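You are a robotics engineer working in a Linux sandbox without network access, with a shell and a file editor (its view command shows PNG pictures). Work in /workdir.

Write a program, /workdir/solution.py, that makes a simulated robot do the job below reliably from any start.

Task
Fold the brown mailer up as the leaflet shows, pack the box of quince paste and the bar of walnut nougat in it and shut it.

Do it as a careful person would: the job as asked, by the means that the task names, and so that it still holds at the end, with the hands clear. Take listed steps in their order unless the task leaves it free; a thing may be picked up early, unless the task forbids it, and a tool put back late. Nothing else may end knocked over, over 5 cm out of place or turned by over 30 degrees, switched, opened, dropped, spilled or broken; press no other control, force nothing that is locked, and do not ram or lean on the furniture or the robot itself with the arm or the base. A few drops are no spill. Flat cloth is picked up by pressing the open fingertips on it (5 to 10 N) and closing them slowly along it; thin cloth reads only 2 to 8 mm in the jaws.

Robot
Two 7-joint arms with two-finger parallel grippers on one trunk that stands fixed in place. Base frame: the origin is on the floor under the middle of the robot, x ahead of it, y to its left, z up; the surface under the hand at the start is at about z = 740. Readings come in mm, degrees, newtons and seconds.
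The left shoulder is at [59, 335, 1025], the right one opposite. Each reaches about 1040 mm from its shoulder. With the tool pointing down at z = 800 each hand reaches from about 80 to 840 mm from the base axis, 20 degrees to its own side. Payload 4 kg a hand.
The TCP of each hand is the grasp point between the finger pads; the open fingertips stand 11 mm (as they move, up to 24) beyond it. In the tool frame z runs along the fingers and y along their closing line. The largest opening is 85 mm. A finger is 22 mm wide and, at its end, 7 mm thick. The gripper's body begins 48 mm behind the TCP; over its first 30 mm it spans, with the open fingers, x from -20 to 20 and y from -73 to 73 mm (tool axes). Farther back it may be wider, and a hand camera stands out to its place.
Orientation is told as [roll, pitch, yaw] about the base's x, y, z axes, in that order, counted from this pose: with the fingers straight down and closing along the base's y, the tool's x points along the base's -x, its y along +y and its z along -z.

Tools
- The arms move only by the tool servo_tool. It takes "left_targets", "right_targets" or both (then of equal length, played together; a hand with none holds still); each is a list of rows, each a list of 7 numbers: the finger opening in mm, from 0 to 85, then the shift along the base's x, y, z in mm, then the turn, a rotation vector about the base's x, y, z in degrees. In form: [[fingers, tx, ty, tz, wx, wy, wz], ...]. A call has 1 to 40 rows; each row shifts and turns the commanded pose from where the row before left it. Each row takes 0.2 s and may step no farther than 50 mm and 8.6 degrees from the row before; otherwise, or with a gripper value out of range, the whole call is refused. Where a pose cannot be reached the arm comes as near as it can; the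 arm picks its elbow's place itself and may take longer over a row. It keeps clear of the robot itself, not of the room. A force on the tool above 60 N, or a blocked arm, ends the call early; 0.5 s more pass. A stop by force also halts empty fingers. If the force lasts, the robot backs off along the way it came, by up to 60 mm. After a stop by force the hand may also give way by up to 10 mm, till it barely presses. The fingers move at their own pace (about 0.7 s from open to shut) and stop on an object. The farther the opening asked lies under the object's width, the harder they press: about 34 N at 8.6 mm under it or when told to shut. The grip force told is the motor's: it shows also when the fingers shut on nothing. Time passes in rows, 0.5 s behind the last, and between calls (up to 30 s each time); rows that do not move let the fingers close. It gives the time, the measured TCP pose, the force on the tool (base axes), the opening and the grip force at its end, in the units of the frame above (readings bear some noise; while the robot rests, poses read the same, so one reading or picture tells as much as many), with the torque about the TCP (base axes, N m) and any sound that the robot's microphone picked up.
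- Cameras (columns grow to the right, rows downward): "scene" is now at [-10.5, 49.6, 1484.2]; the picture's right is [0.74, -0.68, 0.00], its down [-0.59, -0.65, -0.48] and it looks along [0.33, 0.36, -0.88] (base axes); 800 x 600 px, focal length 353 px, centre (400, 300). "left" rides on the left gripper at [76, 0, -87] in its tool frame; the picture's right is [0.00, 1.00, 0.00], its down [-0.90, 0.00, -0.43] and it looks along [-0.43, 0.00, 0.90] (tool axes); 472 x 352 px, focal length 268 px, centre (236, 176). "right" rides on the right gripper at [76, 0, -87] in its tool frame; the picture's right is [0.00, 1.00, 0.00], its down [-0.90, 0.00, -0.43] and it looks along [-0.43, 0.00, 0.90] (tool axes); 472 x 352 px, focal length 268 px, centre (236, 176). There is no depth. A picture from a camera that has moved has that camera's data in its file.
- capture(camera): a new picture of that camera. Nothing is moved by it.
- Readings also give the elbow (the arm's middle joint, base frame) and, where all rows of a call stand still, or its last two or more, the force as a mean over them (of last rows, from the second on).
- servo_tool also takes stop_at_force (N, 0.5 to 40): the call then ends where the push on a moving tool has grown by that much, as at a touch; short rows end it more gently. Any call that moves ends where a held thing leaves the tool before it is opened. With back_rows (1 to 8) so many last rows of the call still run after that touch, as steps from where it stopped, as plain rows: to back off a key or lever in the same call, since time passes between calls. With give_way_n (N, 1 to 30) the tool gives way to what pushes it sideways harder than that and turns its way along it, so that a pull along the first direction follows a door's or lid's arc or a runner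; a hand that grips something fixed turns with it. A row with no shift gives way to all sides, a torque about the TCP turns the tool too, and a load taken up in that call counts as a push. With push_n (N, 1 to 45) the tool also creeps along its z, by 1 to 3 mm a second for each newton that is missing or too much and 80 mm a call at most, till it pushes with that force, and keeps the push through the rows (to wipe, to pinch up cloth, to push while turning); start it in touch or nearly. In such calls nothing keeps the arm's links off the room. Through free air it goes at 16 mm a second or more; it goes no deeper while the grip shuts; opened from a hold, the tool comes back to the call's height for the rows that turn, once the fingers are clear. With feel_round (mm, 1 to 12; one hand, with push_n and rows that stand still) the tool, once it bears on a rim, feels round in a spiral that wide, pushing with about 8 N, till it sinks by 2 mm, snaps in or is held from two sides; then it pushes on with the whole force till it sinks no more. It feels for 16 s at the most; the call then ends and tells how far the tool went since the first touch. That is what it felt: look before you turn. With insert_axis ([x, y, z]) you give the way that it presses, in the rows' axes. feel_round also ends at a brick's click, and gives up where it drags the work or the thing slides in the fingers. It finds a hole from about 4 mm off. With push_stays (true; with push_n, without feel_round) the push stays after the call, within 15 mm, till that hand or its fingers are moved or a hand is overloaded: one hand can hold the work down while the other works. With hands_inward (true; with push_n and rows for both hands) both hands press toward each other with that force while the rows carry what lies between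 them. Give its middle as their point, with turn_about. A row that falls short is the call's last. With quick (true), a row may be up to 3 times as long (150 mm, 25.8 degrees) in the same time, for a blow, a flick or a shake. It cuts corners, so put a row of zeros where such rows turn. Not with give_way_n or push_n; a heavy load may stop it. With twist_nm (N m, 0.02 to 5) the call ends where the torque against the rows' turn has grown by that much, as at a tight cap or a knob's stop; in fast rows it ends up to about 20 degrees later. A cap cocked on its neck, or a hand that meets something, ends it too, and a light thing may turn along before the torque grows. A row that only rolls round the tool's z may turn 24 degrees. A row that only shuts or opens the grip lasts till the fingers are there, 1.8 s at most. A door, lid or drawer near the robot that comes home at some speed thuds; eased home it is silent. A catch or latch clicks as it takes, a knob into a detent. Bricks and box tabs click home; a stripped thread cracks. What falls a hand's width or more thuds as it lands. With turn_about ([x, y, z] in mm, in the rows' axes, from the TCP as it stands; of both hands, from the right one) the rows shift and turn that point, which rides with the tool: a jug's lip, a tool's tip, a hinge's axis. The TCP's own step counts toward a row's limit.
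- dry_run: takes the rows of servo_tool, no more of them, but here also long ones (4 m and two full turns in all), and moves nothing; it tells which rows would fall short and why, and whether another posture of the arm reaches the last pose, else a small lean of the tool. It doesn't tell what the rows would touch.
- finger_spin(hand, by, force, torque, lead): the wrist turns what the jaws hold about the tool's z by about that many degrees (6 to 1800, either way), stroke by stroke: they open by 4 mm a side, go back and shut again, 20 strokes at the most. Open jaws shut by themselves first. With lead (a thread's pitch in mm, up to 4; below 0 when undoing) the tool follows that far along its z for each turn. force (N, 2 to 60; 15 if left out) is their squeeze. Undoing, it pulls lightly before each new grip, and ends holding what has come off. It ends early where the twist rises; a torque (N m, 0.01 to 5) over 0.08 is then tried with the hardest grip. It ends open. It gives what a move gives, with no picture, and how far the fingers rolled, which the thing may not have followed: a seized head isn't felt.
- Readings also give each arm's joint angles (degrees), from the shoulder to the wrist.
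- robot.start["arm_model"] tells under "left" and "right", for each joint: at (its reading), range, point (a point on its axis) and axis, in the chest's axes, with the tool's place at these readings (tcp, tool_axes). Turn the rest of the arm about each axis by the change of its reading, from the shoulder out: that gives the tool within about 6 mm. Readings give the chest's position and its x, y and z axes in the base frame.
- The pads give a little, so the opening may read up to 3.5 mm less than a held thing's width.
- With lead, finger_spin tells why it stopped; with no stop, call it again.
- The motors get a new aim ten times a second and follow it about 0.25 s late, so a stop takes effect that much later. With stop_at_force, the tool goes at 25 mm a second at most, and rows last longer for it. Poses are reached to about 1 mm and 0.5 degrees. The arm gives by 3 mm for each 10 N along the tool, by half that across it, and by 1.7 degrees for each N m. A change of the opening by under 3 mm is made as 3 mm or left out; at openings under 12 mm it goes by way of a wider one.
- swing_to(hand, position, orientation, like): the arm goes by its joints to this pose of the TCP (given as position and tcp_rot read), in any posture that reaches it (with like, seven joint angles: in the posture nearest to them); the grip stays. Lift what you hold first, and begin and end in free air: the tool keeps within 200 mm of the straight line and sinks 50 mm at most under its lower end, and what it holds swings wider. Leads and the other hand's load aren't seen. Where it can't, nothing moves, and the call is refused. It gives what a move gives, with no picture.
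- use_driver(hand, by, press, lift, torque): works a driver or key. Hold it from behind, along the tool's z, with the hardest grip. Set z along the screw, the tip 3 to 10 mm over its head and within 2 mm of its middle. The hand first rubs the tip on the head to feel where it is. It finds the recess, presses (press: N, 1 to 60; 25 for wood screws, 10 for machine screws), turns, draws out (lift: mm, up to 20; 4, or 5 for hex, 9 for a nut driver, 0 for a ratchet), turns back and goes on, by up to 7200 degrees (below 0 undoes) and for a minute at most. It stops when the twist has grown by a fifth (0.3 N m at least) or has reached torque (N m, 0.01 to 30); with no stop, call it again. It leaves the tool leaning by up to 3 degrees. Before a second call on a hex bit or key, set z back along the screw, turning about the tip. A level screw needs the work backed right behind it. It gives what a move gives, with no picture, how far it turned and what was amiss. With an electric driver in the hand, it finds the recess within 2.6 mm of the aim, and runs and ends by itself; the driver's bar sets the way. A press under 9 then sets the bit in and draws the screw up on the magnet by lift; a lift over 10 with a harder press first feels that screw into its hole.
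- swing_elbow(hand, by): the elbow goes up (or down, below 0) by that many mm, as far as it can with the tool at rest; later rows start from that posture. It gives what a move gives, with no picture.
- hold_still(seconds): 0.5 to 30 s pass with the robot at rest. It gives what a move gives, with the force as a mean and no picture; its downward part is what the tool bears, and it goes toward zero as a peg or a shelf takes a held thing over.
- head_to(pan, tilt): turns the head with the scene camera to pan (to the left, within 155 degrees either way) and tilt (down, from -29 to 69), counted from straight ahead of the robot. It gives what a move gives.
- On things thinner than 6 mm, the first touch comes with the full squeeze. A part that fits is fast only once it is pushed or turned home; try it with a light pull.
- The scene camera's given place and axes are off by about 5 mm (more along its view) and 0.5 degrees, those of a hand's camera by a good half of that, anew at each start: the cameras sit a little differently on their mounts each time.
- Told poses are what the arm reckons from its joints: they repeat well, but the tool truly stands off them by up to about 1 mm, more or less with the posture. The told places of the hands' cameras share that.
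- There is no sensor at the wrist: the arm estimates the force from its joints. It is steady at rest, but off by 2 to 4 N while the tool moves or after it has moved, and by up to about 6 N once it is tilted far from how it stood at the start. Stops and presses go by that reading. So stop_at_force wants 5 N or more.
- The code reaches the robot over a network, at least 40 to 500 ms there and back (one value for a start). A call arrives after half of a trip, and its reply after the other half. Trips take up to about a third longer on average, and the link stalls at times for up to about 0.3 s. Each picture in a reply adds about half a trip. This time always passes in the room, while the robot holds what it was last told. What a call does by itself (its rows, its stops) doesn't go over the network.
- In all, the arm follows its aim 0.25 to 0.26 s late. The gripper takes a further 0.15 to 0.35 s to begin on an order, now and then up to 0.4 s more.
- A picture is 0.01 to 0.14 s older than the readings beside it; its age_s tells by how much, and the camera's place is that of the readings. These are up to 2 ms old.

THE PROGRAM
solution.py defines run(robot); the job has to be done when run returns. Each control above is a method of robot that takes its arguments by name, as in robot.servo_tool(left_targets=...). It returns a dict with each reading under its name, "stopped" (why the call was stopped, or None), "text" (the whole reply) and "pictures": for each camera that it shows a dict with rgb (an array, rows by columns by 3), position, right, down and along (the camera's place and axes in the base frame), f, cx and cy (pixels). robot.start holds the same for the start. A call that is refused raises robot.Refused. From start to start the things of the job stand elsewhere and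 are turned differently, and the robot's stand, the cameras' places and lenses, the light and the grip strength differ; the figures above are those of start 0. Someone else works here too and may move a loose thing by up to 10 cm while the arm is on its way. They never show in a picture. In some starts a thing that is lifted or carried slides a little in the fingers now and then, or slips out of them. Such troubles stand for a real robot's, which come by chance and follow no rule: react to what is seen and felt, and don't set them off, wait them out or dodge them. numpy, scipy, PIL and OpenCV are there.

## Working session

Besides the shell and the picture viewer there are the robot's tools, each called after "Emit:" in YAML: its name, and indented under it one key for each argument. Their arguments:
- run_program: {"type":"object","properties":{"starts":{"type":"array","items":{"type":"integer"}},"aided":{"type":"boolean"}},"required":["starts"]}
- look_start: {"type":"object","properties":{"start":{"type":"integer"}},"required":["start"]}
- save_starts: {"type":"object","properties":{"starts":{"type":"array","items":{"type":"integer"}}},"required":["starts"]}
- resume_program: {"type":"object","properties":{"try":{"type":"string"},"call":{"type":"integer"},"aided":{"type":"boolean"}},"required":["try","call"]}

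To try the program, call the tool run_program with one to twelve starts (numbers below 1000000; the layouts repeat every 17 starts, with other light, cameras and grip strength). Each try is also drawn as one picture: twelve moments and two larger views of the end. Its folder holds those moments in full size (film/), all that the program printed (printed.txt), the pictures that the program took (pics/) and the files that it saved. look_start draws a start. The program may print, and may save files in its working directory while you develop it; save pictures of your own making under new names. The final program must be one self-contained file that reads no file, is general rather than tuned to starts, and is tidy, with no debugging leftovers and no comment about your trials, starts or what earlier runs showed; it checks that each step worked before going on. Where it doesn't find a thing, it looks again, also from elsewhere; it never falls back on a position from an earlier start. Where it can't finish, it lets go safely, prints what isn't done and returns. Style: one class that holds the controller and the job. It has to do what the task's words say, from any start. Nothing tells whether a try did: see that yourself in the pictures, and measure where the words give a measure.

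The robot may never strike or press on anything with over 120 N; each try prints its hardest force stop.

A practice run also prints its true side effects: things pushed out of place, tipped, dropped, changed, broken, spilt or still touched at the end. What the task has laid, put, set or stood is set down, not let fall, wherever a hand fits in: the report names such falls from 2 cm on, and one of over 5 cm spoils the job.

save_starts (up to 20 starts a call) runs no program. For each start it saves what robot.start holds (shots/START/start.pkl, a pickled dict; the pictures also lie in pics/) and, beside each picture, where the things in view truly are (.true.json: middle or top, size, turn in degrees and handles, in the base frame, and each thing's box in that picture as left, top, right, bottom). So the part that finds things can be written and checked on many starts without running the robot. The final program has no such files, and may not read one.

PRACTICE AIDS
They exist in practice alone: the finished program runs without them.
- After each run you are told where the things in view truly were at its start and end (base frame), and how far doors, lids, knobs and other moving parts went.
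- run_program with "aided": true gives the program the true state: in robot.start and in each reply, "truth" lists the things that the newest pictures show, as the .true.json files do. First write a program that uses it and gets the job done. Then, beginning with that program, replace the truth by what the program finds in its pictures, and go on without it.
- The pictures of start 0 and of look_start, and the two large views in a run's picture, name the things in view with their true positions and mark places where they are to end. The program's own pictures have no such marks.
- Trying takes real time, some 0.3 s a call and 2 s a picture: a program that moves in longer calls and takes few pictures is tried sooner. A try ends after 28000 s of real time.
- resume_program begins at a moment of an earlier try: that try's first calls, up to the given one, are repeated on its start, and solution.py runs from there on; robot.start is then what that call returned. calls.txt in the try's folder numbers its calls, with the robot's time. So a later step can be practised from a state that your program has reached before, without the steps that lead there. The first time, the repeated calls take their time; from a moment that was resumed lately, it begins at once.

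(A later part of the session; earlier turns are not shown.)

View /workdir/pics/m0.png

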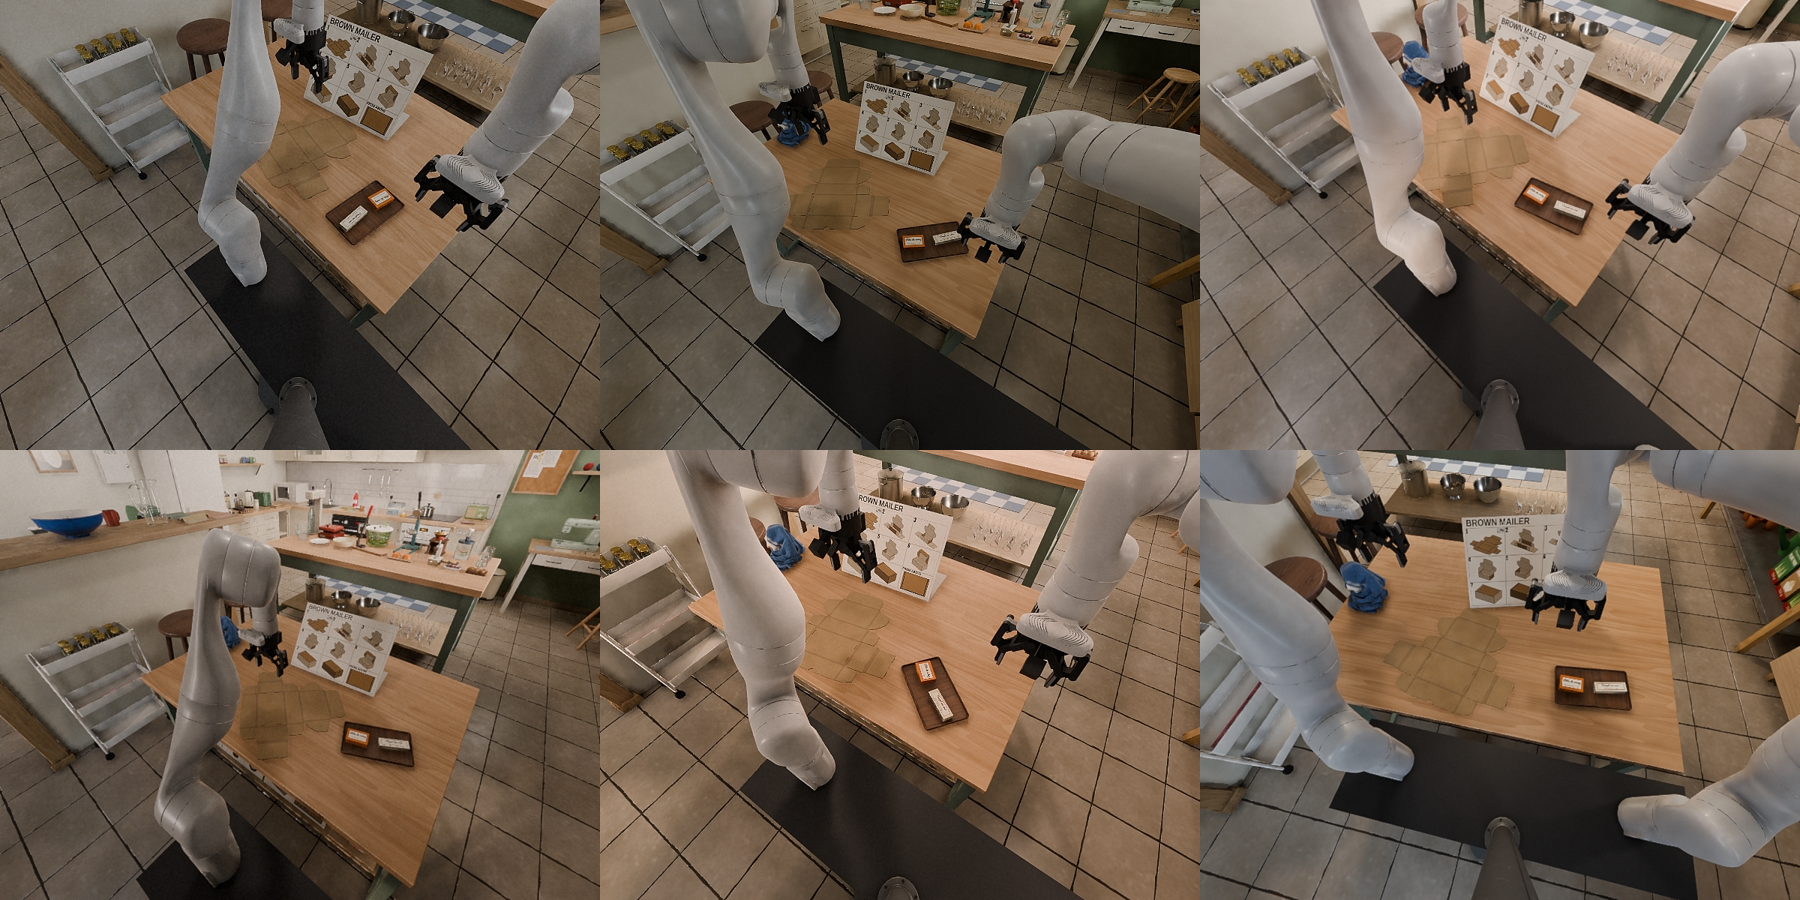

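View /workdir/pics/m1.png

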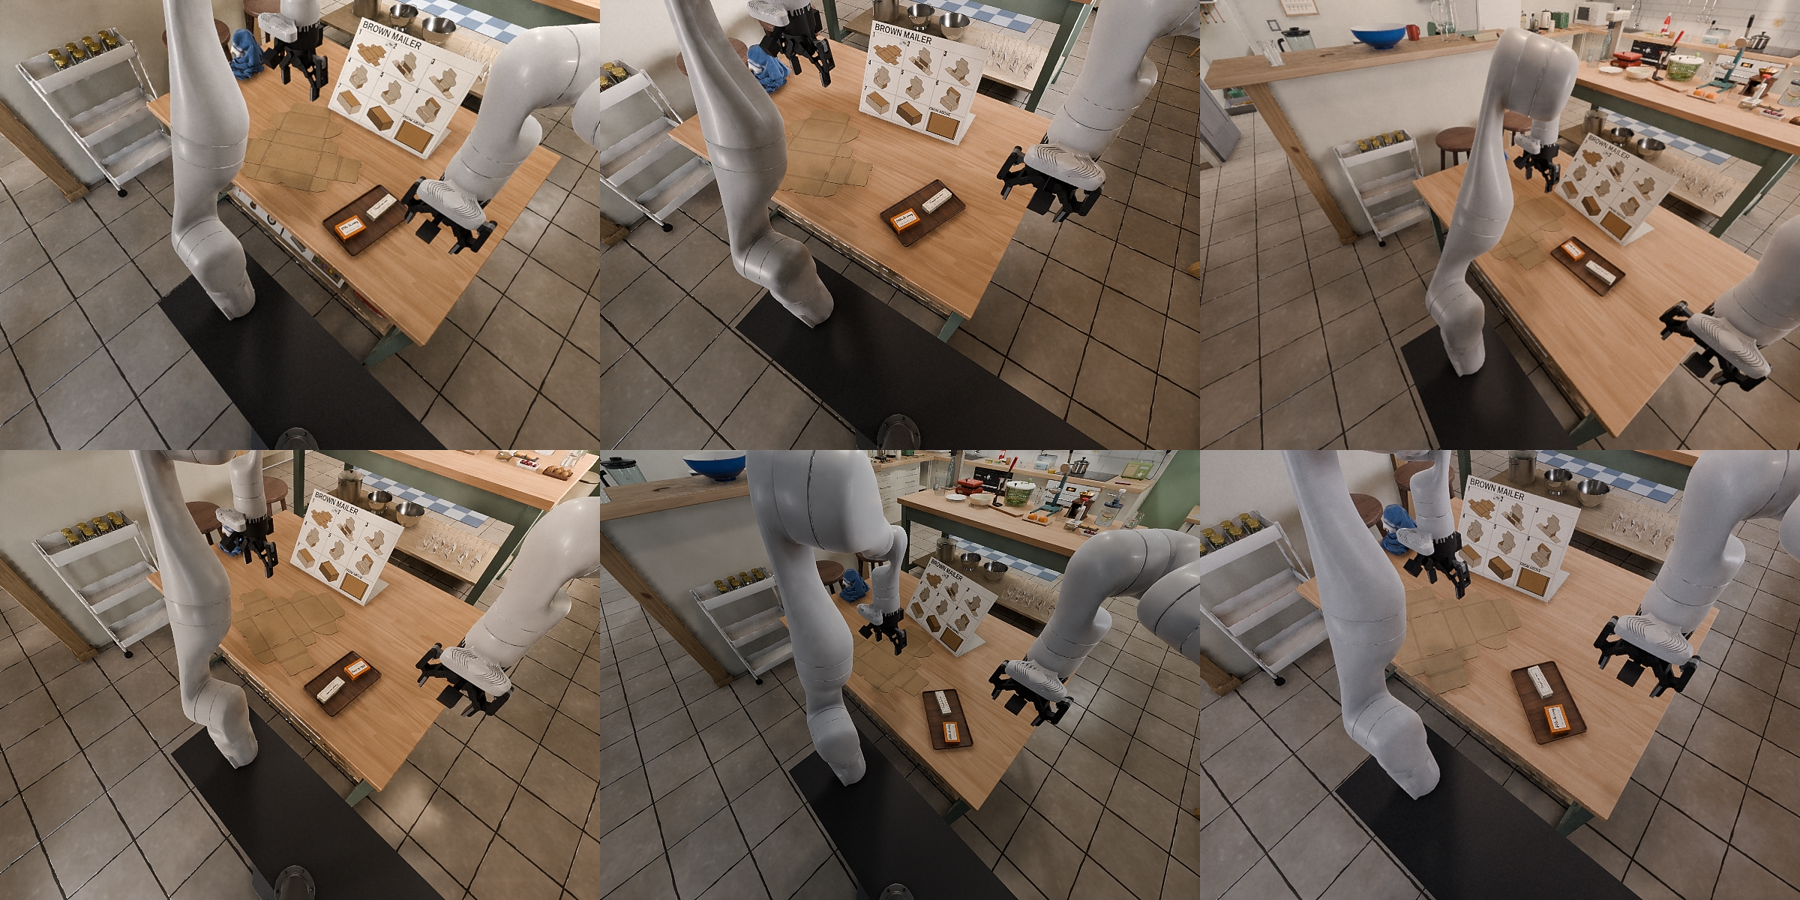

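View /workdir/pics/m2.png

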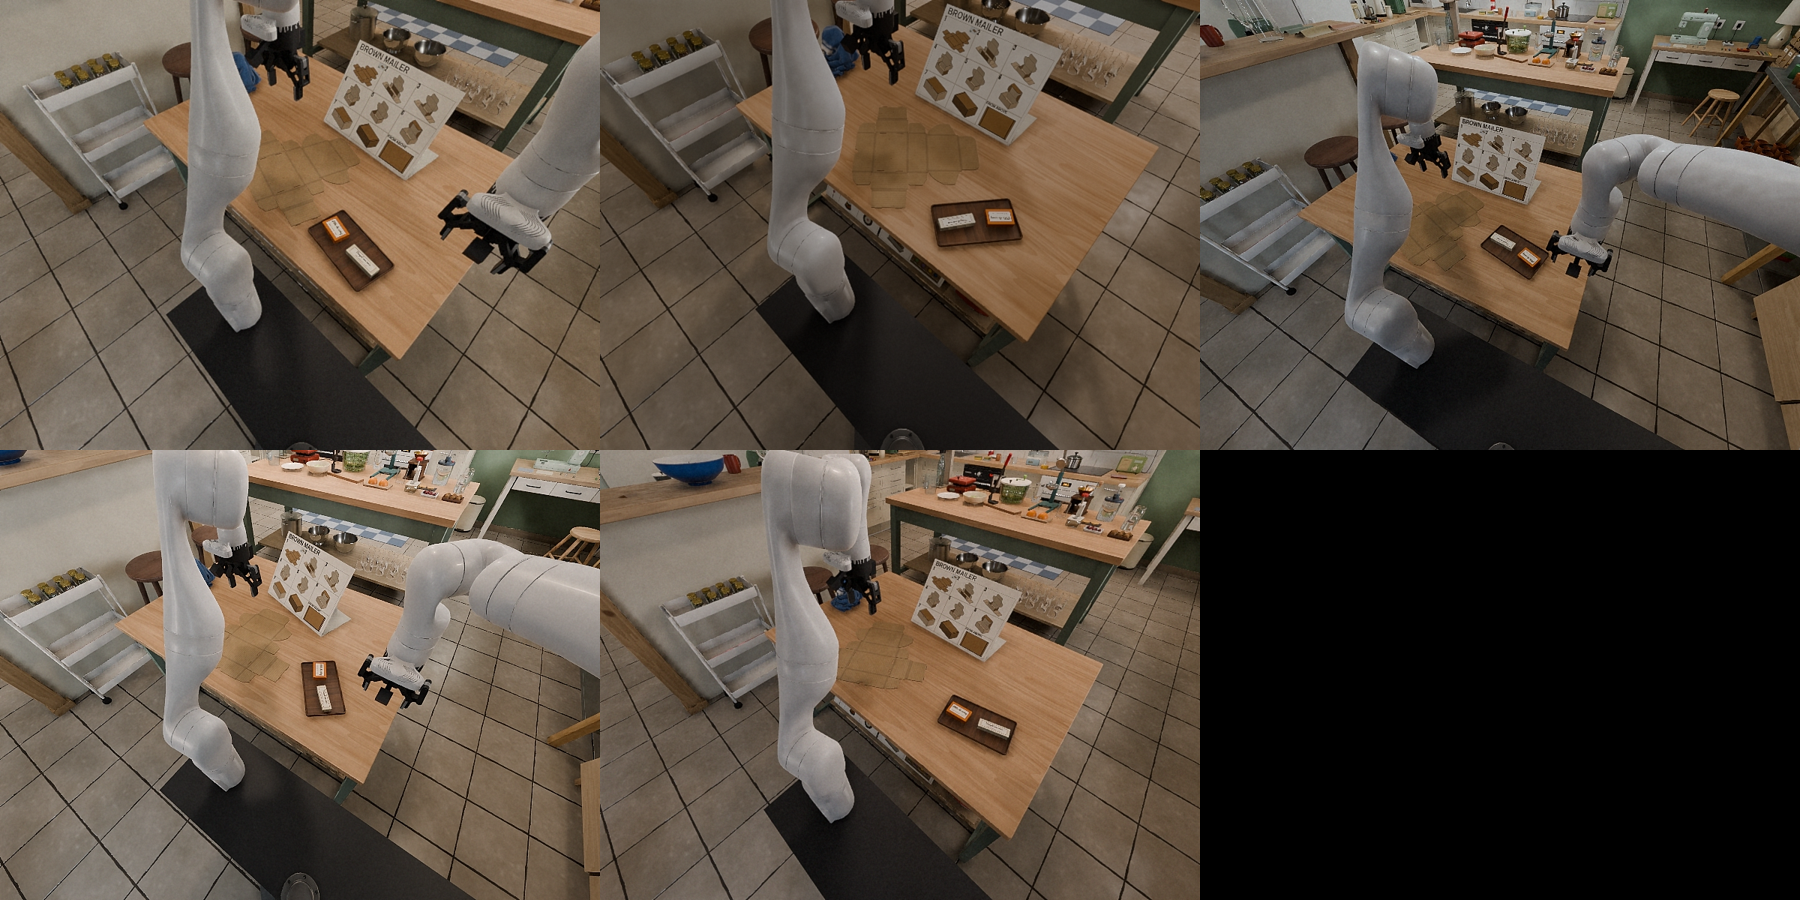

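```bash
cd /workdir; cat > geo.py <<'E'
import json,pickle,numpy as np,collections
acc=collections.defaultdict(lambda: collections.defaultdict(list))
for s in range(17):
    T={}
    for c in ['scene','left','right']:
        for t in json.load(open(f'shots/{s}/pics/000_{c}.true.json'))['things']: T[t['name']]=t
    m=T['brown mailer']; c=np.array(m['centre']); 
    # refine yaw from pivots
    if 'brown mailer lid' in T:
        d=np.array(T['brown mailer lid']['centre'])-c
        a=np.arctan2(d[1],d[0])
    else: a=np.radians(m['yaw']+90)
    R=np.array([[np.cos(a),np.sin(a),0],[-np.sin(a),np.cos(a),0],[0,0,1]])
    for n,t in T.items():
        if 'mailer' in n:
            for k in ['centre','pivot','top']:
                if k in t: acc[n][k].append(R@(np.array(t[k])-c))
            if 'axis' in t: acc[n]['axis'].append(R@np.array(t['axis']))
            if 'handles' in t: acc[n]['handle'].append(R@(np.array(t['handles'][0])-c))
            if 'shut_open' in t: acc[n]['so'].append(t['shut_open']+[t['now']])
for n in sorted(acc):
    print(n,{k:np.round(np.mean(v,0),1).tolist() for k,v in acc[n].items()},len(acc[n].get('centre',[])))
E
python3 geo.py; python3 -c "import scipy,cv2,numpy;print(scipy.__version__,cv2.__version__,numpy.__version__)"; python3 -c "import matplotlib" ; python3 -c "import mujoco"; which gcc g++ cc
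cat > solution.py <<'E'
import numpy as np
from scipy.spatial.transform import Rotation as Rot
R0=np.diag([-1.,1,-1])
def rpy(r): return Rot.from_euler('xyz',r,degrees=True).as_matrix()@R0
def move(robot,last,hand,p,R,g=85):
    p0=np.array(last[hand+'_position']);Rr=rpy(last[hand+'_tcp_rot'])
    w=Rot.from_matrix(R@Rr.T).as_rotvec(degrees=True);d=np.array(p)-p0
    n=int(max(np.linalg.norm(d)/40,np.linalg.norm(w)/8))+1
    r=robot.servo_tool(**{hand+'_targets':[[g,*(d/n),*(w/n)]]*n})
    print(r['text'],list(r['pictures']))
    return r
def run(robot):
    r=robot.start
    print([t['name'] for t in r.get('truth',[])])
    r=move(robot,r,'left',[470,617,950],rpy([0,25,-13]))
    r=move(robot,r,'left',[560,600,900],rpy([0,0,-13]))
    r=move(robot,r,'left',[440,617,850],rpy([0,25,-13]))
    r=move(robot,r,'left',[620,530,960],rpy([0,-30,-10]))
    r=move(robot,r,'left',[720,540,910],rpy([0,-35,-10]))
    r=move(robot,r,'left',[720,540,870],rpy([0,-35,-10]))
    r=robot.capture(camera='scene')
    print(r['text'])
E
```

```text
brown mailer {'centre': [0.0, 0.0, 0.0]} 17
brown mailer back wall {'centre': [89.3, -0.1, 0.0], 'pivot': [56.7, -0.1, 0.0], 'axis': [0.0, -1.0, 0.0], 'so': [90.0, 0.0, 0.0]} 17
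brown mailer front wall {'centre': [-88.4, -0.1, 0.0], 'pivot': [-56.3, 0.1, 0.0], 'axis': [-0.0, 1.0, 0.0], 'so': [90.0, 0.0, 0.0]} 16
brown mailer inside {'top': [4.1, -0.0, 2.0]} 0
brown mailer left back ear {'centre': [87.8, 114.9, 0.0], 'pivot': [90.0, 89.7, 0.0], 'axis': [1.0, 0.0, 0.0], 'handle': [84.0, 134.2, 0.0], 'so': [90.0, 0.0, 0.0]} 15
brown mailer left front ear {'centre': [-87.6, 115.0, 0.0], 'pivot': [-89.7, 89.9, 0.0], 'axis': [1.0, 0.0, 0.0], 'handle': [-83.4, 134.5, 0.0], 'so': [90.0, 0.0, 0.0]} 9
brown mailer left inner wall {'centre': [1.1, 197.7, 0.0], 'pivot': [0.9, 165.1, 0.0], 'axis': [1.0, -0.0, 0.0], 'handle': [1.0, 221.2, 0.0], 'so': [90.0, 0.0, 0.0]} 2
brown mailer left lid wing {'centre': [177.0, 105.9, 0.0], 'pivot': [175.4, 81.3, 0.0], 'axis': [1.0, -0.0, 0.0], 'handle': [188.2, 129.5, 0.0], 'so': [90.0, 0.0, 0.0]} 3
brown mailer left outer wall {'centre': [0.2, 125.9, 0.0], 'pivot': [0.2, 93.2, 0.0], 'axis': [1.0, 0.0, 0.0], 'so': [90.0, 0.0, 0.0]} 16
brown mailer left wall top {'centre': [0.4, 161.8, 0.0], 'pivot': [0.4, 158.3, 0.0], 'axis': [1.0, 0.0, 0.0], 'so': [90.0, 0.0, 0.0]} 7
brown mailer lid {'centre': [176.7, 0.0, 0.0], 'pivot': [121.6, -0.1, 0.0], 'axis': [0.0, -1.0, 0.0], 'so': [90.0, 0.0, 0.0]} 14
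brown mailer right back ear {'centre': [87.7, -115.2, 0.0], 'pivot': [89.9, -90.0, 0.0], 'axis': [-1.0, -0.0, 0.0], 'handle': [83.9, -134.6, 0.0], 'so': [90.0, 0.0, 0.0]} 16
brown mailer right front ear {'centre': [-87.5, -115.1, 0.0], 'pivot': [-89.7, -90.1, 0.0], 'axis': [-1.0, -0.0, 0.0], 'handle': [-83.8, -134.5, 0.0], 'so': [90.0, 0.0, 0.0]} 15
brown mailer right inner wall {'centre': [0.0, -197.1, 0.0], 'pivot': [0.1, -165.2, 0.0], 'axis': [-1.0, -0.0, 0.0], 'handle': [0.1, -221.4, 0.0], 'so': [90.0, 0.0, 0.0]} 16
brown mailer right lid wing {'centre': [176.9, -106.2, 0.0], 'pivot': [175.0, -81.9, 0.0], 'axis': [-1.0, -0.0, 0.0], 'handle': [188.0, -130.2, 0.0], 'so': [90.0, 0.0, 0.0]} 11
brown mailer right outer wall {'centre': [0.0, -126.1, 0.0], 'pivot': [0.1, -93.4, 0.0], 'axis': [-1.0, -0.0, 0.0], 'so': [90.0, 0.0, 0.0]} 17
brown mailer right wall top {'centre': [0.2, -162.0, 0.0], 'pivot': [-0.1, -158.4, 0.0], 'axis': [-1.0, -0.0, 0.0], 'so': [90.0, 0.0, 0.0]} 17
brown mailer tuck flap {'centre': [260.7, 0.0, 0.0], 'pivot': [231.3, 0.1, 0.0], 'axis': [-0.0, -1.0, 0.0], 'handle': [281.6, -0.0, 0.0], 'so': [90.0, 0.0, 0.0]} 4
1.16.1 4.12.0 2.3.5Traceback (most recent call last):
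  File "<string>", line 1, in <module>
    import matplotlib
ModuleNotFoundError: No module named 'matplotlib'
which: no gcc in (/usr/local/sbin:/usr/local/bin:/usr/sbin:/usr/bin:/sbin:/bin)
which: no g++ in (/usr/local/sbin:/usr/local/bin:/usr/sbin:/usr/bin:/sbin:/bin)
which: no cc in (/usr/local/sbin:/usr/local/bin:/usr/sbin:/usr/bin:/sbin:/bin)
```

Emit:
run_program:
  starts: [0]
  aided: true

```text
start 0: the program ran to its end; ended at 11 s after 7 calls; force stops 0; side effects: none; picture: runs/002_start0/film.png
truly, at the start (base frame, mm): brown mailer middle [446.0, 617.0, 741.0], turned -103.0 degrees; box of quince paste middle [530.0, 228.0, 753.0], turned 169.0 degrees; brown mailer inside top [450.0, 616.0, 743.0], turned -103.0 degrees; bar of walnut nougat middle [407.0, 239.0, 753.0], turned 180.0 degrees; brown mailer back wall middle [533.0, 596.0, 741.0], turned to -0.0 degrees (shut 90.0, open 0.0); brown mailer right back ear middle [505.0, 485.0, 741.0], turned to 0.0 degrees (shut 90.0, open 0.0); brown mailer right outer wall middle [417.0, 494.0, 741.0], turned to -0.0 degrees (shut 90.0, open 0.0); brown mailer lid middle [618.0, 577.0, 741.0], turned to -0.0 degrees (shut 90.0, open 0.0); brown mailer right wall top middle [409.0, 459.0, 741.0], turned to 0.0 degrees (shut 90.0, open 0.0); brown mailer right lid wing middle [594.0, 473.0, 741.0], turned to 0.0 degrees (shut 90.0, open 0.0); brown mailer front wall middle [360.0, 637.0, 741.0], turned to 0.0 degrees (shut 90.0, open 0.0); brown mailer left back ear middle [558.0, 709.0, 741.0], turned to 0.0 degrees (shut 90.0, open 0.0); brown mailer right front ear middle [335.0, 525.0, 741.0], turned to -0.0 degrees (shut 90.0, open 0.0); brown mailer right inner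 wall middle [401.0, 425.0, 741.0], turned to 0.0 degrees (shut 90.0, open 0.0); brown mailer left outer wall middle [475.0, 739.0, 741.0], turned to -0.0 degrees (shut 90.0, open 0.0); brown mailer left lid wing middle [642.0, 680.0, 741.0], turned to 0.0 degrees (shut 90.0, open 0.0)
truly, at the end (base frame, mm): brown mailer middle [446.0, 617.0, 741.0], turned -103.0 degrees; box of quince paste middle [530.0, 228.0, 753.0], turned 169.0 degrees; brown mailer inside top [450.0, 616.0, 743.0], turned -103.0 degrees; bar of walnut nougat middle [407.0, 239.0, 753.0], turned 180.0 degrees; brown mailer tuck flap middle [699.0, 558.0, 741.0], turned to -0.0 degrees (shut 90.0, open 0.0); mailer leaflet middle [838.0, 610.0, 873.0], turned -82.0 degrees; brown mailer lid middle [618.0, 577.0, 741.0], turned to -0.0 degrees (shut 90.0, open 0.0); brown mailer right lid wing middle [594.0, 473.0, 741.0], turned to 0.0 degrees (shut 90.0, open 0.0); brown mailer left lid wing middle [642.0, 680.0, 741.0], turned to 0.0 degrees (shut 90.0, open 0.0); brown mailer back wall middle [533.0, 596.0, 741.0], turned to -0.0 degrees (shut 90.0, open 0.0); brown mailer right back ear middle [505.0, 485.0, 741.0], turned to 0.0 degrees (shut 90.0, open 0.0); brown mailer left back ear middle [558.0, 709.0, 741.0], turned to 0.0 degrees (shut 90.0, open 0.0); brown mailer right outer wall middle [417.0, 494.0, 741.0], turned to -0.0 degrees (shut 90.0, open 0.0); brown mailer left outer wall middle [475.0, 739.0, 741.0], turned to -0.0 degrees (shut 90.0, open 0.0); brown mailer right wall top middle [409.0, 459.0, 741.0], turned to 0.0 degrees (shut 90.0, open 0.0); brown mailer left wall top middle [483.0, 774.0, 741.0], turned to 0.0 degrees (shut 90.0, open 0.0)
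truly, parts that move: brown mailer back wall turns from 90 (shut) to 0 (open) degrees: -0 at the start, -0 to -0 on the way, -0 at the end; brown mailer right back ear turns from 90 (shut) to 0 (open) degrees: 0 at the start, 0 to 0 on the way, 0 at the end; brown mailer right outer wall turns from 90 (shut) to 0 (open) degrees: -0 at the start, -0 to -0 on the way, -0 at the end; brown mailer lid turns from 90 (shut) to 0 (open) degrees: -0 at the start, -0 to -0 on the way, -0 at the end; brown mailer right wall top turns from 90 (shut) to 0 (open) degrees: 0 at the start, 0 to 0 on the way, 0 at the end; brown mailer right lid wing turns from 90 (shut) to 0 (open) degrees: 0 at the start, 0 to 0 on the way, 0 at the end; brown mailer front wall turns from 90 (shut) to 0 (open) degrees: 0 at the start, 0 to 0 on the way, 0 at the end; brown mailer left back ear turns from 90 (shut) to 0 (open) degrees: 0 at the start, 0 to 0 on the way, 0 at the end
the tool's z of: [350.0, -90.0]
chest position: [0.1, 0.1, 1024.7]
chest axes: [[1.0, 0.0, 0.0], [0.0, 1.0, 0.0], [0.0, 0.0, 1.0]]
head pan, tilt: [47.5, 61.2] []
clock: 6.9
left_position: [620.5, 529.7, 960.1]
left_tcp_rot: [0.1, -29.6, -10.1]
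left_force: [0.4, 0.0, 0.4]
left_wrist_torque: [0.07, 0.06, -0.08]
left_finger_gap: 85.3
left_gripper_force: 0.2
left_joint angles: [-15.3, 29.1, 20.7, 93.8, -44.3, 43.9, -109.5]
left_elbow: [258.1, 390.0, 1391.0]
right_position: [372.1, 55.2, 1058.9]
right_tcp_rot: [0.1, 0.1, 0.0]
right_force: [0.5, -0.3, 0.1]
right_wrist_torque: [0.22, 0.02, 0.1]
right_finger_gap: 85.3
right_gripper_force: 0.1
right_joint angles: [52.3, 25.8, 2.6, 70.7, -1.2, 83.6, 130.1]
right_elbow: [175.8, -188.0, 1403.9]
left joints allow a turn about the tool's z of: [360.0, -70.0]
chest position: [0.1, 0.1, 1024.7]
chest axes: [[1.0, 0.0, 0.0], [0.0, 1.0, 0.0], [0.0, 0.0, 1.0]]
head pan, tilt: [47.5, 61.2] []
clock: 9.0
left_position: [719.9, 540.0, 910.7]
left_tcp_rot: [0.1, -35.0, -10.3]
left_force: [-0.2, 0.4, 0.5]
left_wrist_torque: [0.01, -0.1, -0.15]
left_finger_gap: 85.3
left_gripper_force: 0.0
left_joint angles: [-18.7, 42.0, 13.6, 82.4, -52.0, 38.0, -106.0]
left_elbow: [326.2, 426.0, 1336.9]
right_position: [372.0, 55.3, 1058.8]
right_tcp_rot: [0.1, 0.1, 0.0]
right_force: [0.7, -0.6, -0.6]
right_wrist_torque: [0.28, 0.04, 0.03]
right_finger_gap: 85.3
right_gripper_force: 0.1
right_joint angles: [52.3, 25.8, 2.6, 70.7, -1.2, 83.6, 130.1]
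right_elbow: [175.8, -188.0, 1403.9]
left joints allow a turn about the tool's z of: [360.0, -80.0]
chest position: [0.1, 0.1, 1024.7]
chest axes: [[1.0, 0.0, 0.0], [0.0, 1.0, 0.0], [0.0, 0.0, 1.0]]
head pan, tilt: [47.5, 61.2] []
clock: 10.1
left_position: [720.1, 539.6, 869.9]
left_tcp_rot: [-0.2, -35.3, -9.8]
left_force: [-0.1, 0.6, 0.9]
left_wrist_torque: [0.06, 0.0, -0.04]
left_finger_gap: 85.3
left_gripper_force: 0.0
left_joint angles: [-20.9, 45.1, 9.9, 84.7, -56.3, 33.0, -100.1]
left_elbow: [337.0, 442.0, 1320.9]
right_position: [372.0, 55.2, 1058.9]
right_tcp_rot: [0.1, 0.1, 0.0]
right_force: [0.8, -0.7, -0.4]
right_wrist_torque: [0.25, 0.05, -0.07]
right_finger_gap: 85.3
right_gripper_force: 0.1
right_joint angles: [52.3, 25.7, 2.6, 70.7, -1.2, 83.6, 130.1]
right_elbow: [175.8, -188.0, 1403.9]
left joints allow a turn about the tool's z of: [360.0, -80.0]
chest position: [0.1, 0.1, 1024.7]
chest axes: [[1.0, 0.0, 0.0], [0.0, 1.0, 0.0], [0.0, 0.0, 1.0]]
head pan, tilt: [47.5, 61.2] []
taken
```

```bash
cd /workdir; ls runs/002_start0 runs/002_start0/*/; cat runs/002_start0/calls.txt | cut -c1-200; python3 - <<'E'
s=open('solution.py').read()
s=s.replace("    print(r['text'],list(r['pictures']))\n","    c=robot.capture(camera=hand)\n    print(r[hand+'_position'],list(c), len(c['truth']))\n")
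s=s.replace("    r=move(robot,r,'left',[720,540,870],rpy([0,-35,-10]))\n","    r=move(robot,r,'left',[720,590,870],rpy([0,-35,8]))\n    r=move(robot,r,'left',[770,670,890],rpy([0,-35,8]))\n    r=move(robot,r,'left',[770,600,890],rpy([0,-35,8]))\n    r=move(robot,r,'left',[770,530,890],rpy([0,-35,8]))\n    r=move(robot,r,'left',[740,530,820],rpy([0,-35,8]))\n    r=move(robot,r,'left',[730,650,820],rpy([0,-35,8]))\n")
s=s.replace("print(r['text'])","print(r['truth'])")
open('solution.py','w').write(s)
E
```

```text
runs/002_start0:
calls.txt
film
film.png
pics
printed.txt
solution.py

runs/002_start0/film/:
00_0s.png
01_0s.png
02_7s.png
03_7s.png
04_7s.png
05_7s.png
06_10s.png
07_10s.png
08_10s.png
09_10s.png
10_11s.png
11_11s.png

runs/002_start0/pics/:
000_left.json
000_left.png
000_right.json
000_right.png
000_scene.json
000_scene.png
008_scene.json
008_scene.png
1 1.4 s servo_tool
2 3.0 s servo_tool
3 4.5 s servo_tool
4 6.9 s servo_tool
5 9.0 s servo_tool
6 10.1 s servo_tool
7 10.3 s capture
```

Emit:
run_program:
  starts: [0]
  aided: true

```text
start 0: the program ran to its end; ended at 21 s after 23 calls; force stops 0; side effects: none; picture: runs/003_start0/film.png
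truly, at the start (base frame, mm): brown mailer middle [446.0, 617.0, 741.0], turned -103.0 degrees; box of quince paste middle [530.0, 228.0, 753.0], turned 169.0 degrees; brown mailer inside top [450.0, 616.0, 743.0], turned -103.0 degrees; bar of walnut nougat middle [407.0, 239.0, 753.0], turned 180.0 degrees; brown mailer back wall middle [533.0, 596.0, 741.0], turned to -0.0 degrees (shut 90.0, open 0.0); brown mailer right back ear middle [505.0, 485.0, 741.0], turned to 0.0 degrees (shut 90.0, open 0.0); brown mailer right outer wall middle [417.0, 494.0, 741.0], turned to -0.0 degrees (shut 90.0, open 0.0); brown mailer lid middle [618.0, 577.0, 741.0], turned to -0.0 degrees (shut 90.0, open 0.0); brown mailer right wall top middle [409.0, 459.0, 741.0], turned to 0.0 degrees (shut 90.0, open 0.0); brown mailer right lid wing middle [594.0, 473.0, 741.0], turned to 0.0 degrees (shut 90.0, open 0.0); brown mailer front wall middle [360.0, 637.0, 741.0], turned to 0.0 degrees (shut 90.0, open 0.0); brown mailer left back ear middle [558.0, 709.0, 741.0], turned to 0.0 degrees (shut 90.0, open 0.0); brown mailer right front ear middle [335.0, 525.0, 741.0], turned to -0.0 degrees (shut 90.0, open 0.0); brown mailer right inner wall middle [401.0, 425.0, 741.0], turned to 0.0 degrees (shut 90.0, open 0.0); brown mailer left outer wall middle [475.0, 739.0, 741.0], turned to -0.0 degrees (shut 90.0, open 0.0); brown mailer left lid wing middle [642.0, 680.0, 741.0], turned to 0.0 degrees (shut 90.0, open 0.0)
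truly, at the end (base frame, mm): brown mailer middle [446.0, 617.0, 741.0], turned -103.0 degrees; box of quince paste middle [530.0, 228.0, 753.0], turned 169.0 degrees; brown mailer inside top [450.0, 616.0, 743.0], turned -103.0 degrees; bar of walnut nougat middle [407.0, 239.0, 753.0], turned 180.0 degrees; mailer leaflet middle [838.0, 610.0, 873.0], turned -82.0 degrees; brown mailer left lid wing middle [642.0, 680.0, 741.0], turned to 0.0 degrees (shut 90.0, open 0.0); brown mailer tuck flap middle [699.0, 558.0, 741.0], turned to -0.0 degrees (shut 90.0, open 0.0); brown mailer lid middle [618.0, 577.0, 741.0], turned to -0.0 degrees (shut 90.0, open 0.0); brown mailer left back ear middle [558.0, 709.0, 741.0], turned to 0.0 degrees (shut 90.0, open 0.0); brown mailer back wall middle [533.0, 596.0, 741.0], turned to -0.0 degrees (shut 90.0, open 0.0); brown mailer right lid wing middle [594.0, 473.0, 741.0], turned to 0.0 degrees (shut 90.0, open 0.0); brown mailer left outer wall middle [475.0, 739.0, 741.0], turned to -0.0 degrees (shut 90.0, open 0.0); brown mailer right back ear middle [505.0, 485.0, 741.0], turned to 0.0 degrees (shut 90.0, open 0.0); brown mailer right outer wall middle [417.0, 494.0, 741.0], turned to -0.0 degrees (shut 90.0, open 0.0); walnut sweets tray middle [463.0, 234.0, 746.0], turned 85.0 degrees; brown mailer front wall middle [360.0, 637.0, 741.0], turned to 0.0 degrees (shut 90.0, open 0.0)
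truly, parts that move: brown mailer back wall turns from 90 (shut) to 0 (open) degrees: -0 at the start, -0 to -0 on the way, -0 at the end; brown mailer right back ear turns from 90 (shut) to 0 (open) degrees: 0 at the start, 0 to 0 on the way, 0 at the end; brown mailer right outer wall turns from 90 (shut) to 0 (open) degrees: -0 at the start, -0 to -0 on the way, -0 at the end; brown mailer lid turns from 90 (shut) to 0 (open) degrees: -0 at the start, -0 to -0 on the way, -0 at the end; brown mailer right wall top turns from 90 (shut) to 0 (open) degrees: 0 at the start, 0 to 0 on the way, 0 at the end; brown mailer right lid wing turns from 90 (shut) to 0 (open) degrees: 0 at the start, 0 to 0 on the way, 0 at the end; brown mailer front wall turns from 90 (shut) to 0 (open) degrees: 0 at the start, 0 to 0 on the way, 0 at the end; brown mailer left back ear turns from 90 (shut) to 0 (open) degrees: 0 at the start, 0 to 0 on the way, 0 at the end
ar of walnut nougat', 'centre': [407.0, 239.0, 753.0], 'size': [100.0, 32.0, 18.0], 'yaw': 180.0, 'tilt': 0, 'foot_top_z': [744.0, 762.0]}, {'name': 'mailer leaflet', 'centre': [838.0, 610.0, 873.0], 'size': [420.0, 193.0, 265.0], 'yaw': -82.0, 'tilt': 0, 'foot_top_z': [740.0, 1005.0]}, {'name': 'brown mailer left lid wing', 'centre': [642.0, 680.0, 741.0], 'handles': [[658.0, 701.0, 741.0]], 'moves': 'turns', 'axis': [0.97, -0.23, 0.0], 'pivot': [635.0, 657.0, 741.0], 'now': 0.0, 'shut_open': [90.0, 0.0]}, {'name': 'brown mailer tuck flap', 'centre': [699.0, 558.0, 741.0], 'handles': [[720.0, 553.0, 741.0]], 'moves': 'turns', 'axis': [-0.23, -0.97, 0.0], 'pivot': [671.0, 564.0, 741.0], 'now': -0.0, 'shut_open': [90.0, 0.0]}, {'name': 'brown mailer lid', 'centre': [618.0, 577.0, 741.0], 'moves': 'turns', 'axis': [-0.23, -0.97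, 0.0], 'pivot': [564.0, 589.0, 741.0], 'now': -0.0, 'shut_open': [90.0, 0.0]}, {'name': 'brown mailer left back ear', 'centre': [558.0, 709.0, 741.0], 'handles': [[558.0, 728.0, 741.0]], 'moves': 'turns', 'axis': [0.97, -0.23, 0.0], 'pivot': [554.0, 684.0, 741.0], 'now': 0.0, 'shut_open': [90.0, 0.0]}, {'name': 'brown mailer back wall', 'centre': [533.0, 596.0, 741.0], 'moves': 'turns', 'axis': [-0.23, -0.97, 0.0], 'pivot': [501.0, 604.0, 741.0], 'now': -0.0, 'shut_open': [90.0, 0.0]}, {'name': 'brown mailer right lid wing', 'centre': [594.0, 473.0, 741.0], 'handles': [[599.0, 447.0, 741.0]], 'moves': 'turns', 'axis': [-0.97, 0.23, 0.0], 'pivot': [598.0, 497.0, 741.0], 'now': 0.0, 'shut_open': [90.0, 0.0]}, {'name': 'brown mailer left outer wall', 'centre': [475.0, 739.0, 741.0], 'moves': 'turns', 'axis': [0.97, -0.23, 0.0], 'pivot': [467.0, 707.0, 741.0], 'now': -0.0, 'shut_open': [90.0, 0.0]}, {'name': 'brown mailer right back ear', 'centre': [505.0, 485.0, 741.0], 'handles': [[497.0, 467.0, 741.0]], 'moves': 'turns', 'axis': [-0.97, 0.23, 0.0], 'pivot': [513.0, 509.0, 741.0], 'now': 0.0, 'shut_open': [90.0, 0.0]}, {'name': 'brown mailer right outer wall', 'centre': [417.0, 494.0, 741.0], 'moves': 'turns', 'axis': [-0.97, 0.23, 0.0], 'pivot': [425.0, 526.0, 741.0], 'now': -0.0, 'shut_open': [90.0, 0.0]}, {'name': 'walnut sweets tray', 'centre': [463.0, 234.0, 746.0], 'size': [140.0, 240.0, 12.0], 'yaw': 85.0, 'tilt': 0, 'foot_top_z': [740.0, 752.0]}, {'name': 'brown mailer front wall', 'centre': [360.0, 637.0, 741.0], 'moves': 'turns', 'axis': [0.23, 0.97, 0.0], 'pivot': [391.0, 629.0, 741.0], 'now': 0.0, 'shut_open': [90.0, 0.0]}]
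```

```bash
cd /workdir; ls runs/003_start0/pics; python3 -c "
from PIL import Image
import glob
fs=sorted(glob.glob('runs/003_start0/pics/*_left.png'))[1:]
W=Image.new('RGB',(472*4,352*3))
for i,f in enumerate(fs): W.paste(Image.open(f),((i%4)*472,(i//4)*352))
W.save('pics/a.png')
"
```

```text
000_left.json
000_left.png
000_right.json
000_right.png
000_scene.json
000_scene.png
002_left.json
002_left.png
004_left.json
004_left.png
007_left.json
007_left.png
009_left.json
009_left.png
011_left.json
011_left.png
014_left.json
014_left.png
016_left.json
016_left.png
018_left.json
018_left.png
021_left.json
021_left.png
023_left.json
023_left.png
025_left.json
025_left.png
026_scene.json
026_scene.png
```

View /workdir/pics/a.png

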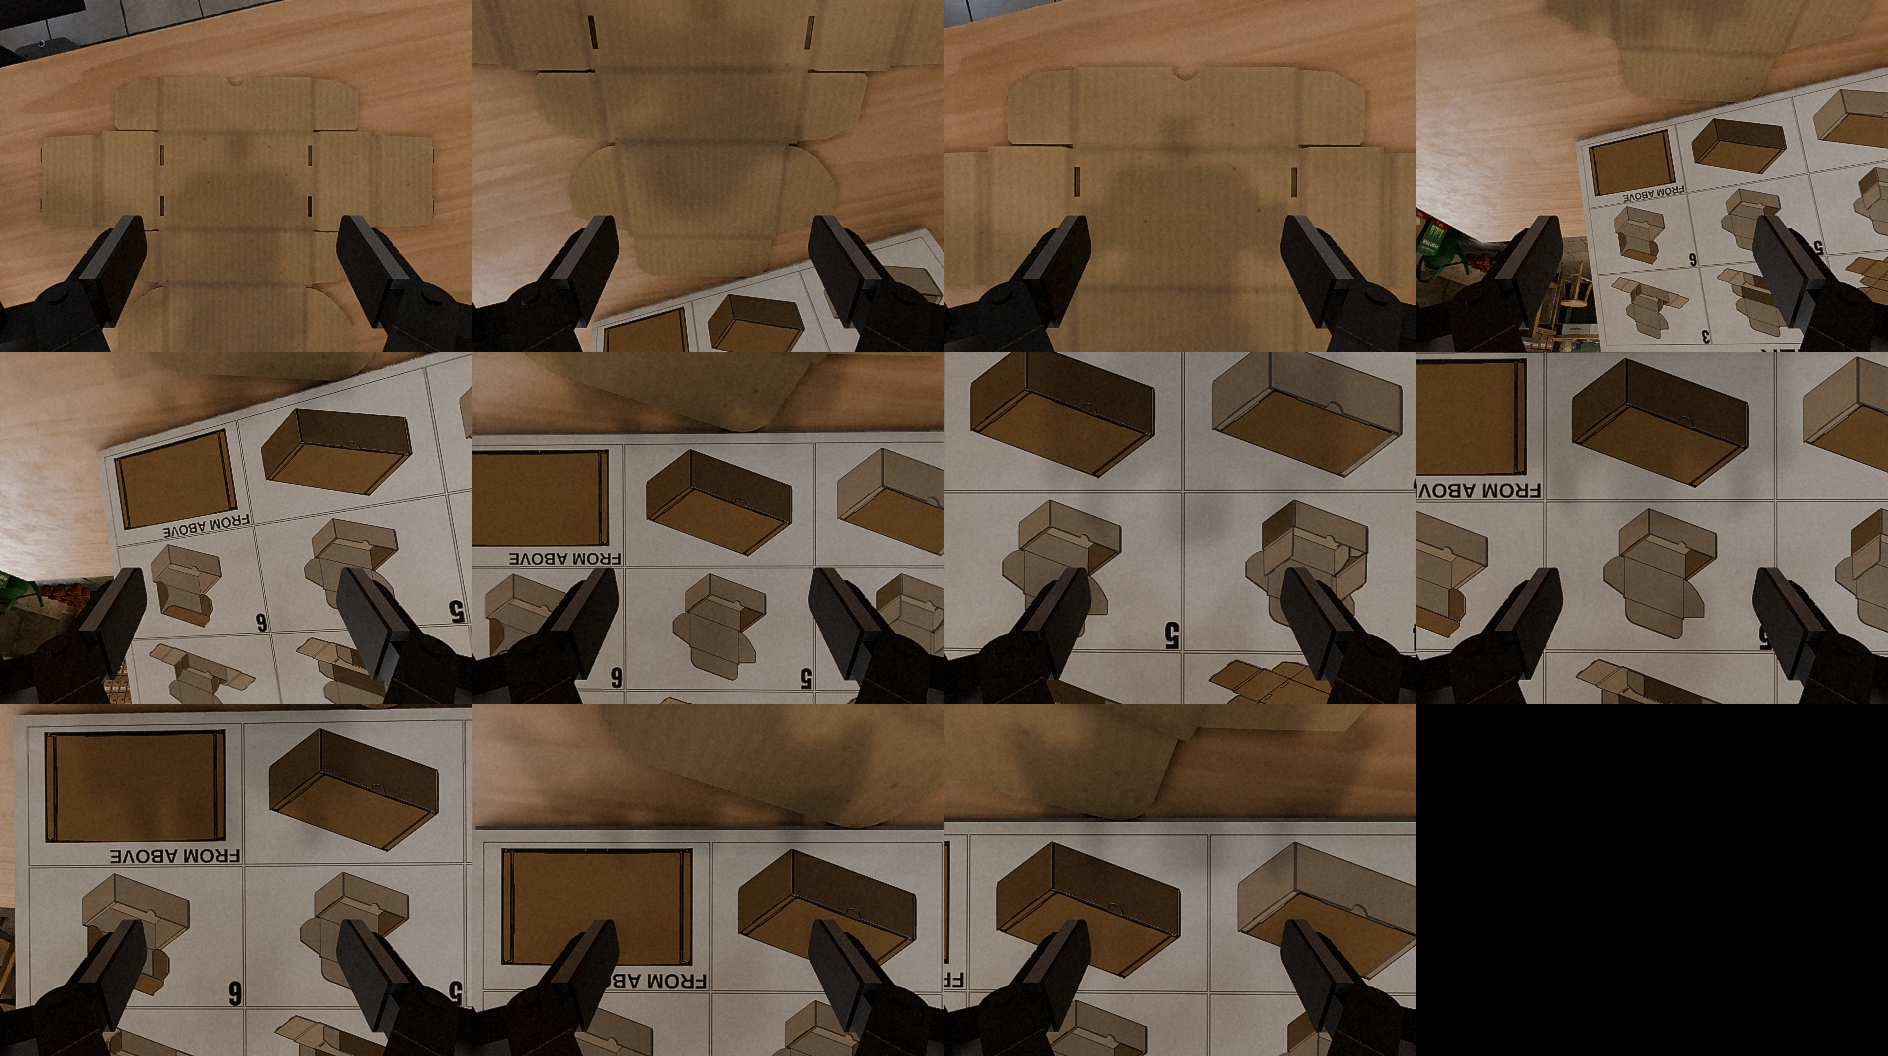

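View /workdir/runs/003_start0/film.png

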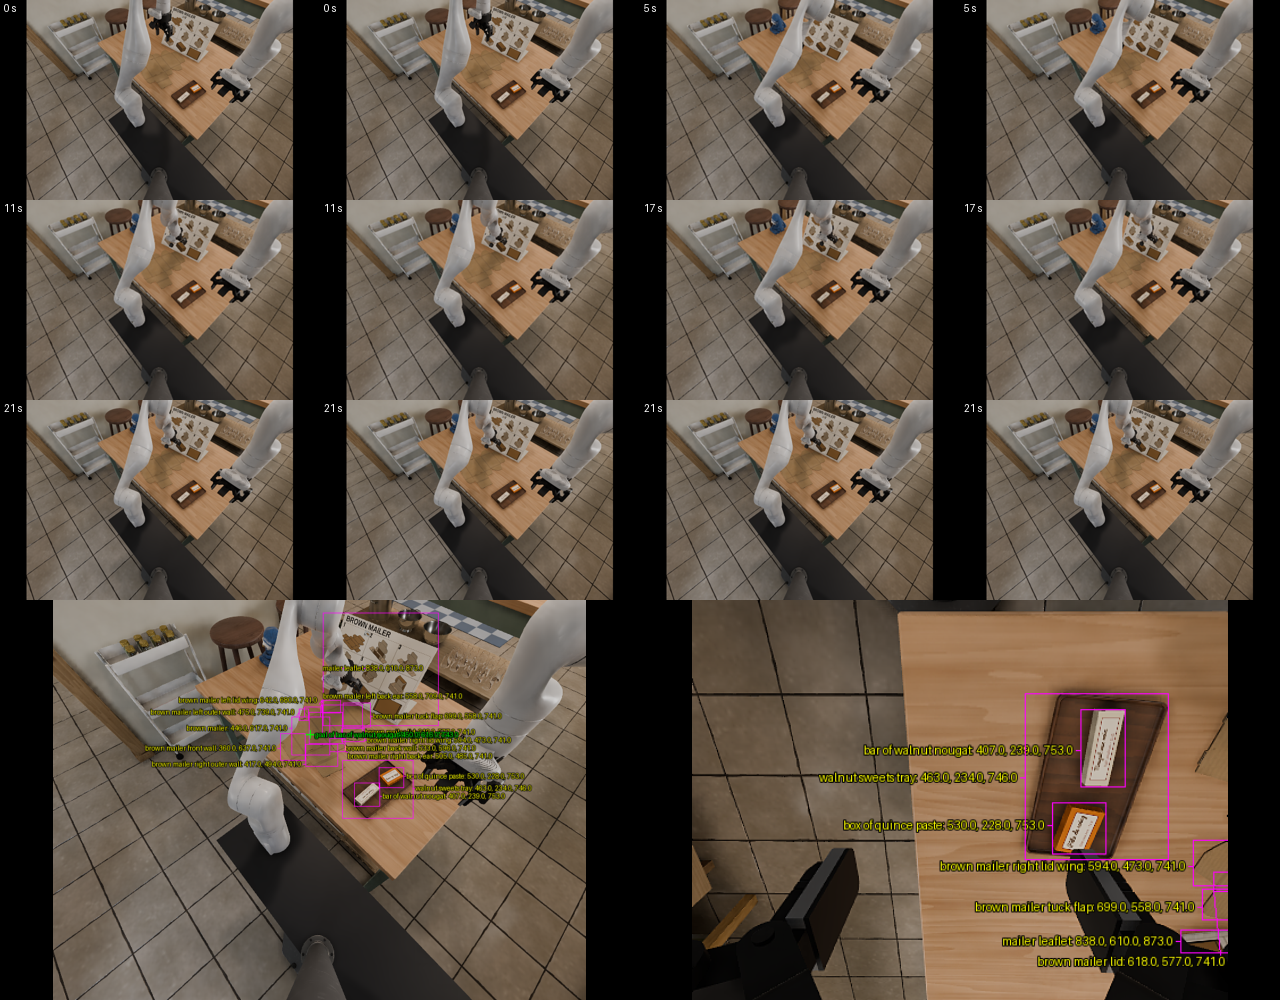

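```bash
cd /workdir; cat > solution.py <<'E'
import numpy as np
from scipy.spatial.transform import Rotation as Rot
R0=np.diag([-1.,1,-1])
def rpy(r): return Rot.from_euler('xyz',r,degrees=True).as_matrix()@R0
def move(robot,last,hand,p,R,g=85):
    p0=np.array(last[hand+'_position']);Rr=rpy(last[hand+'_tcp_rot'])
    w=Rot.from_matrix(R@Rr.T).as_rotvec(degrees=True);d=np.array(p)-p0
    n=int(max(np.linalg.norm(d)/40,np.linalg.norm(w)/8))+1
    r=robot.servo_tool(**{hand+'_targets':[[g,*(d/n),*(w/n)]]*n})
    c=robot.capture(camera=hand)
    return r
def run(robot):
    r=robot.start
    r=move(robot,r,'left',[770,600,1000],rpy([0,-35,8]))
    r=move(robot,r,'left',[790,730,985],rpy([0,-35,8]))
    r=move(robot,r,'left',[810,600,985],rpy([0,-35,8]))
    r=move(robot,r,'left',[820,480,985],rpy([0,-35,8]))
    r=move(robot,r,'left',[790,480,915],rpy([0,-35,8]))
    r=move(robot,r,'left',[760,720,915],rpy([0,-35,8]))
E
```

```text
(no output)
```

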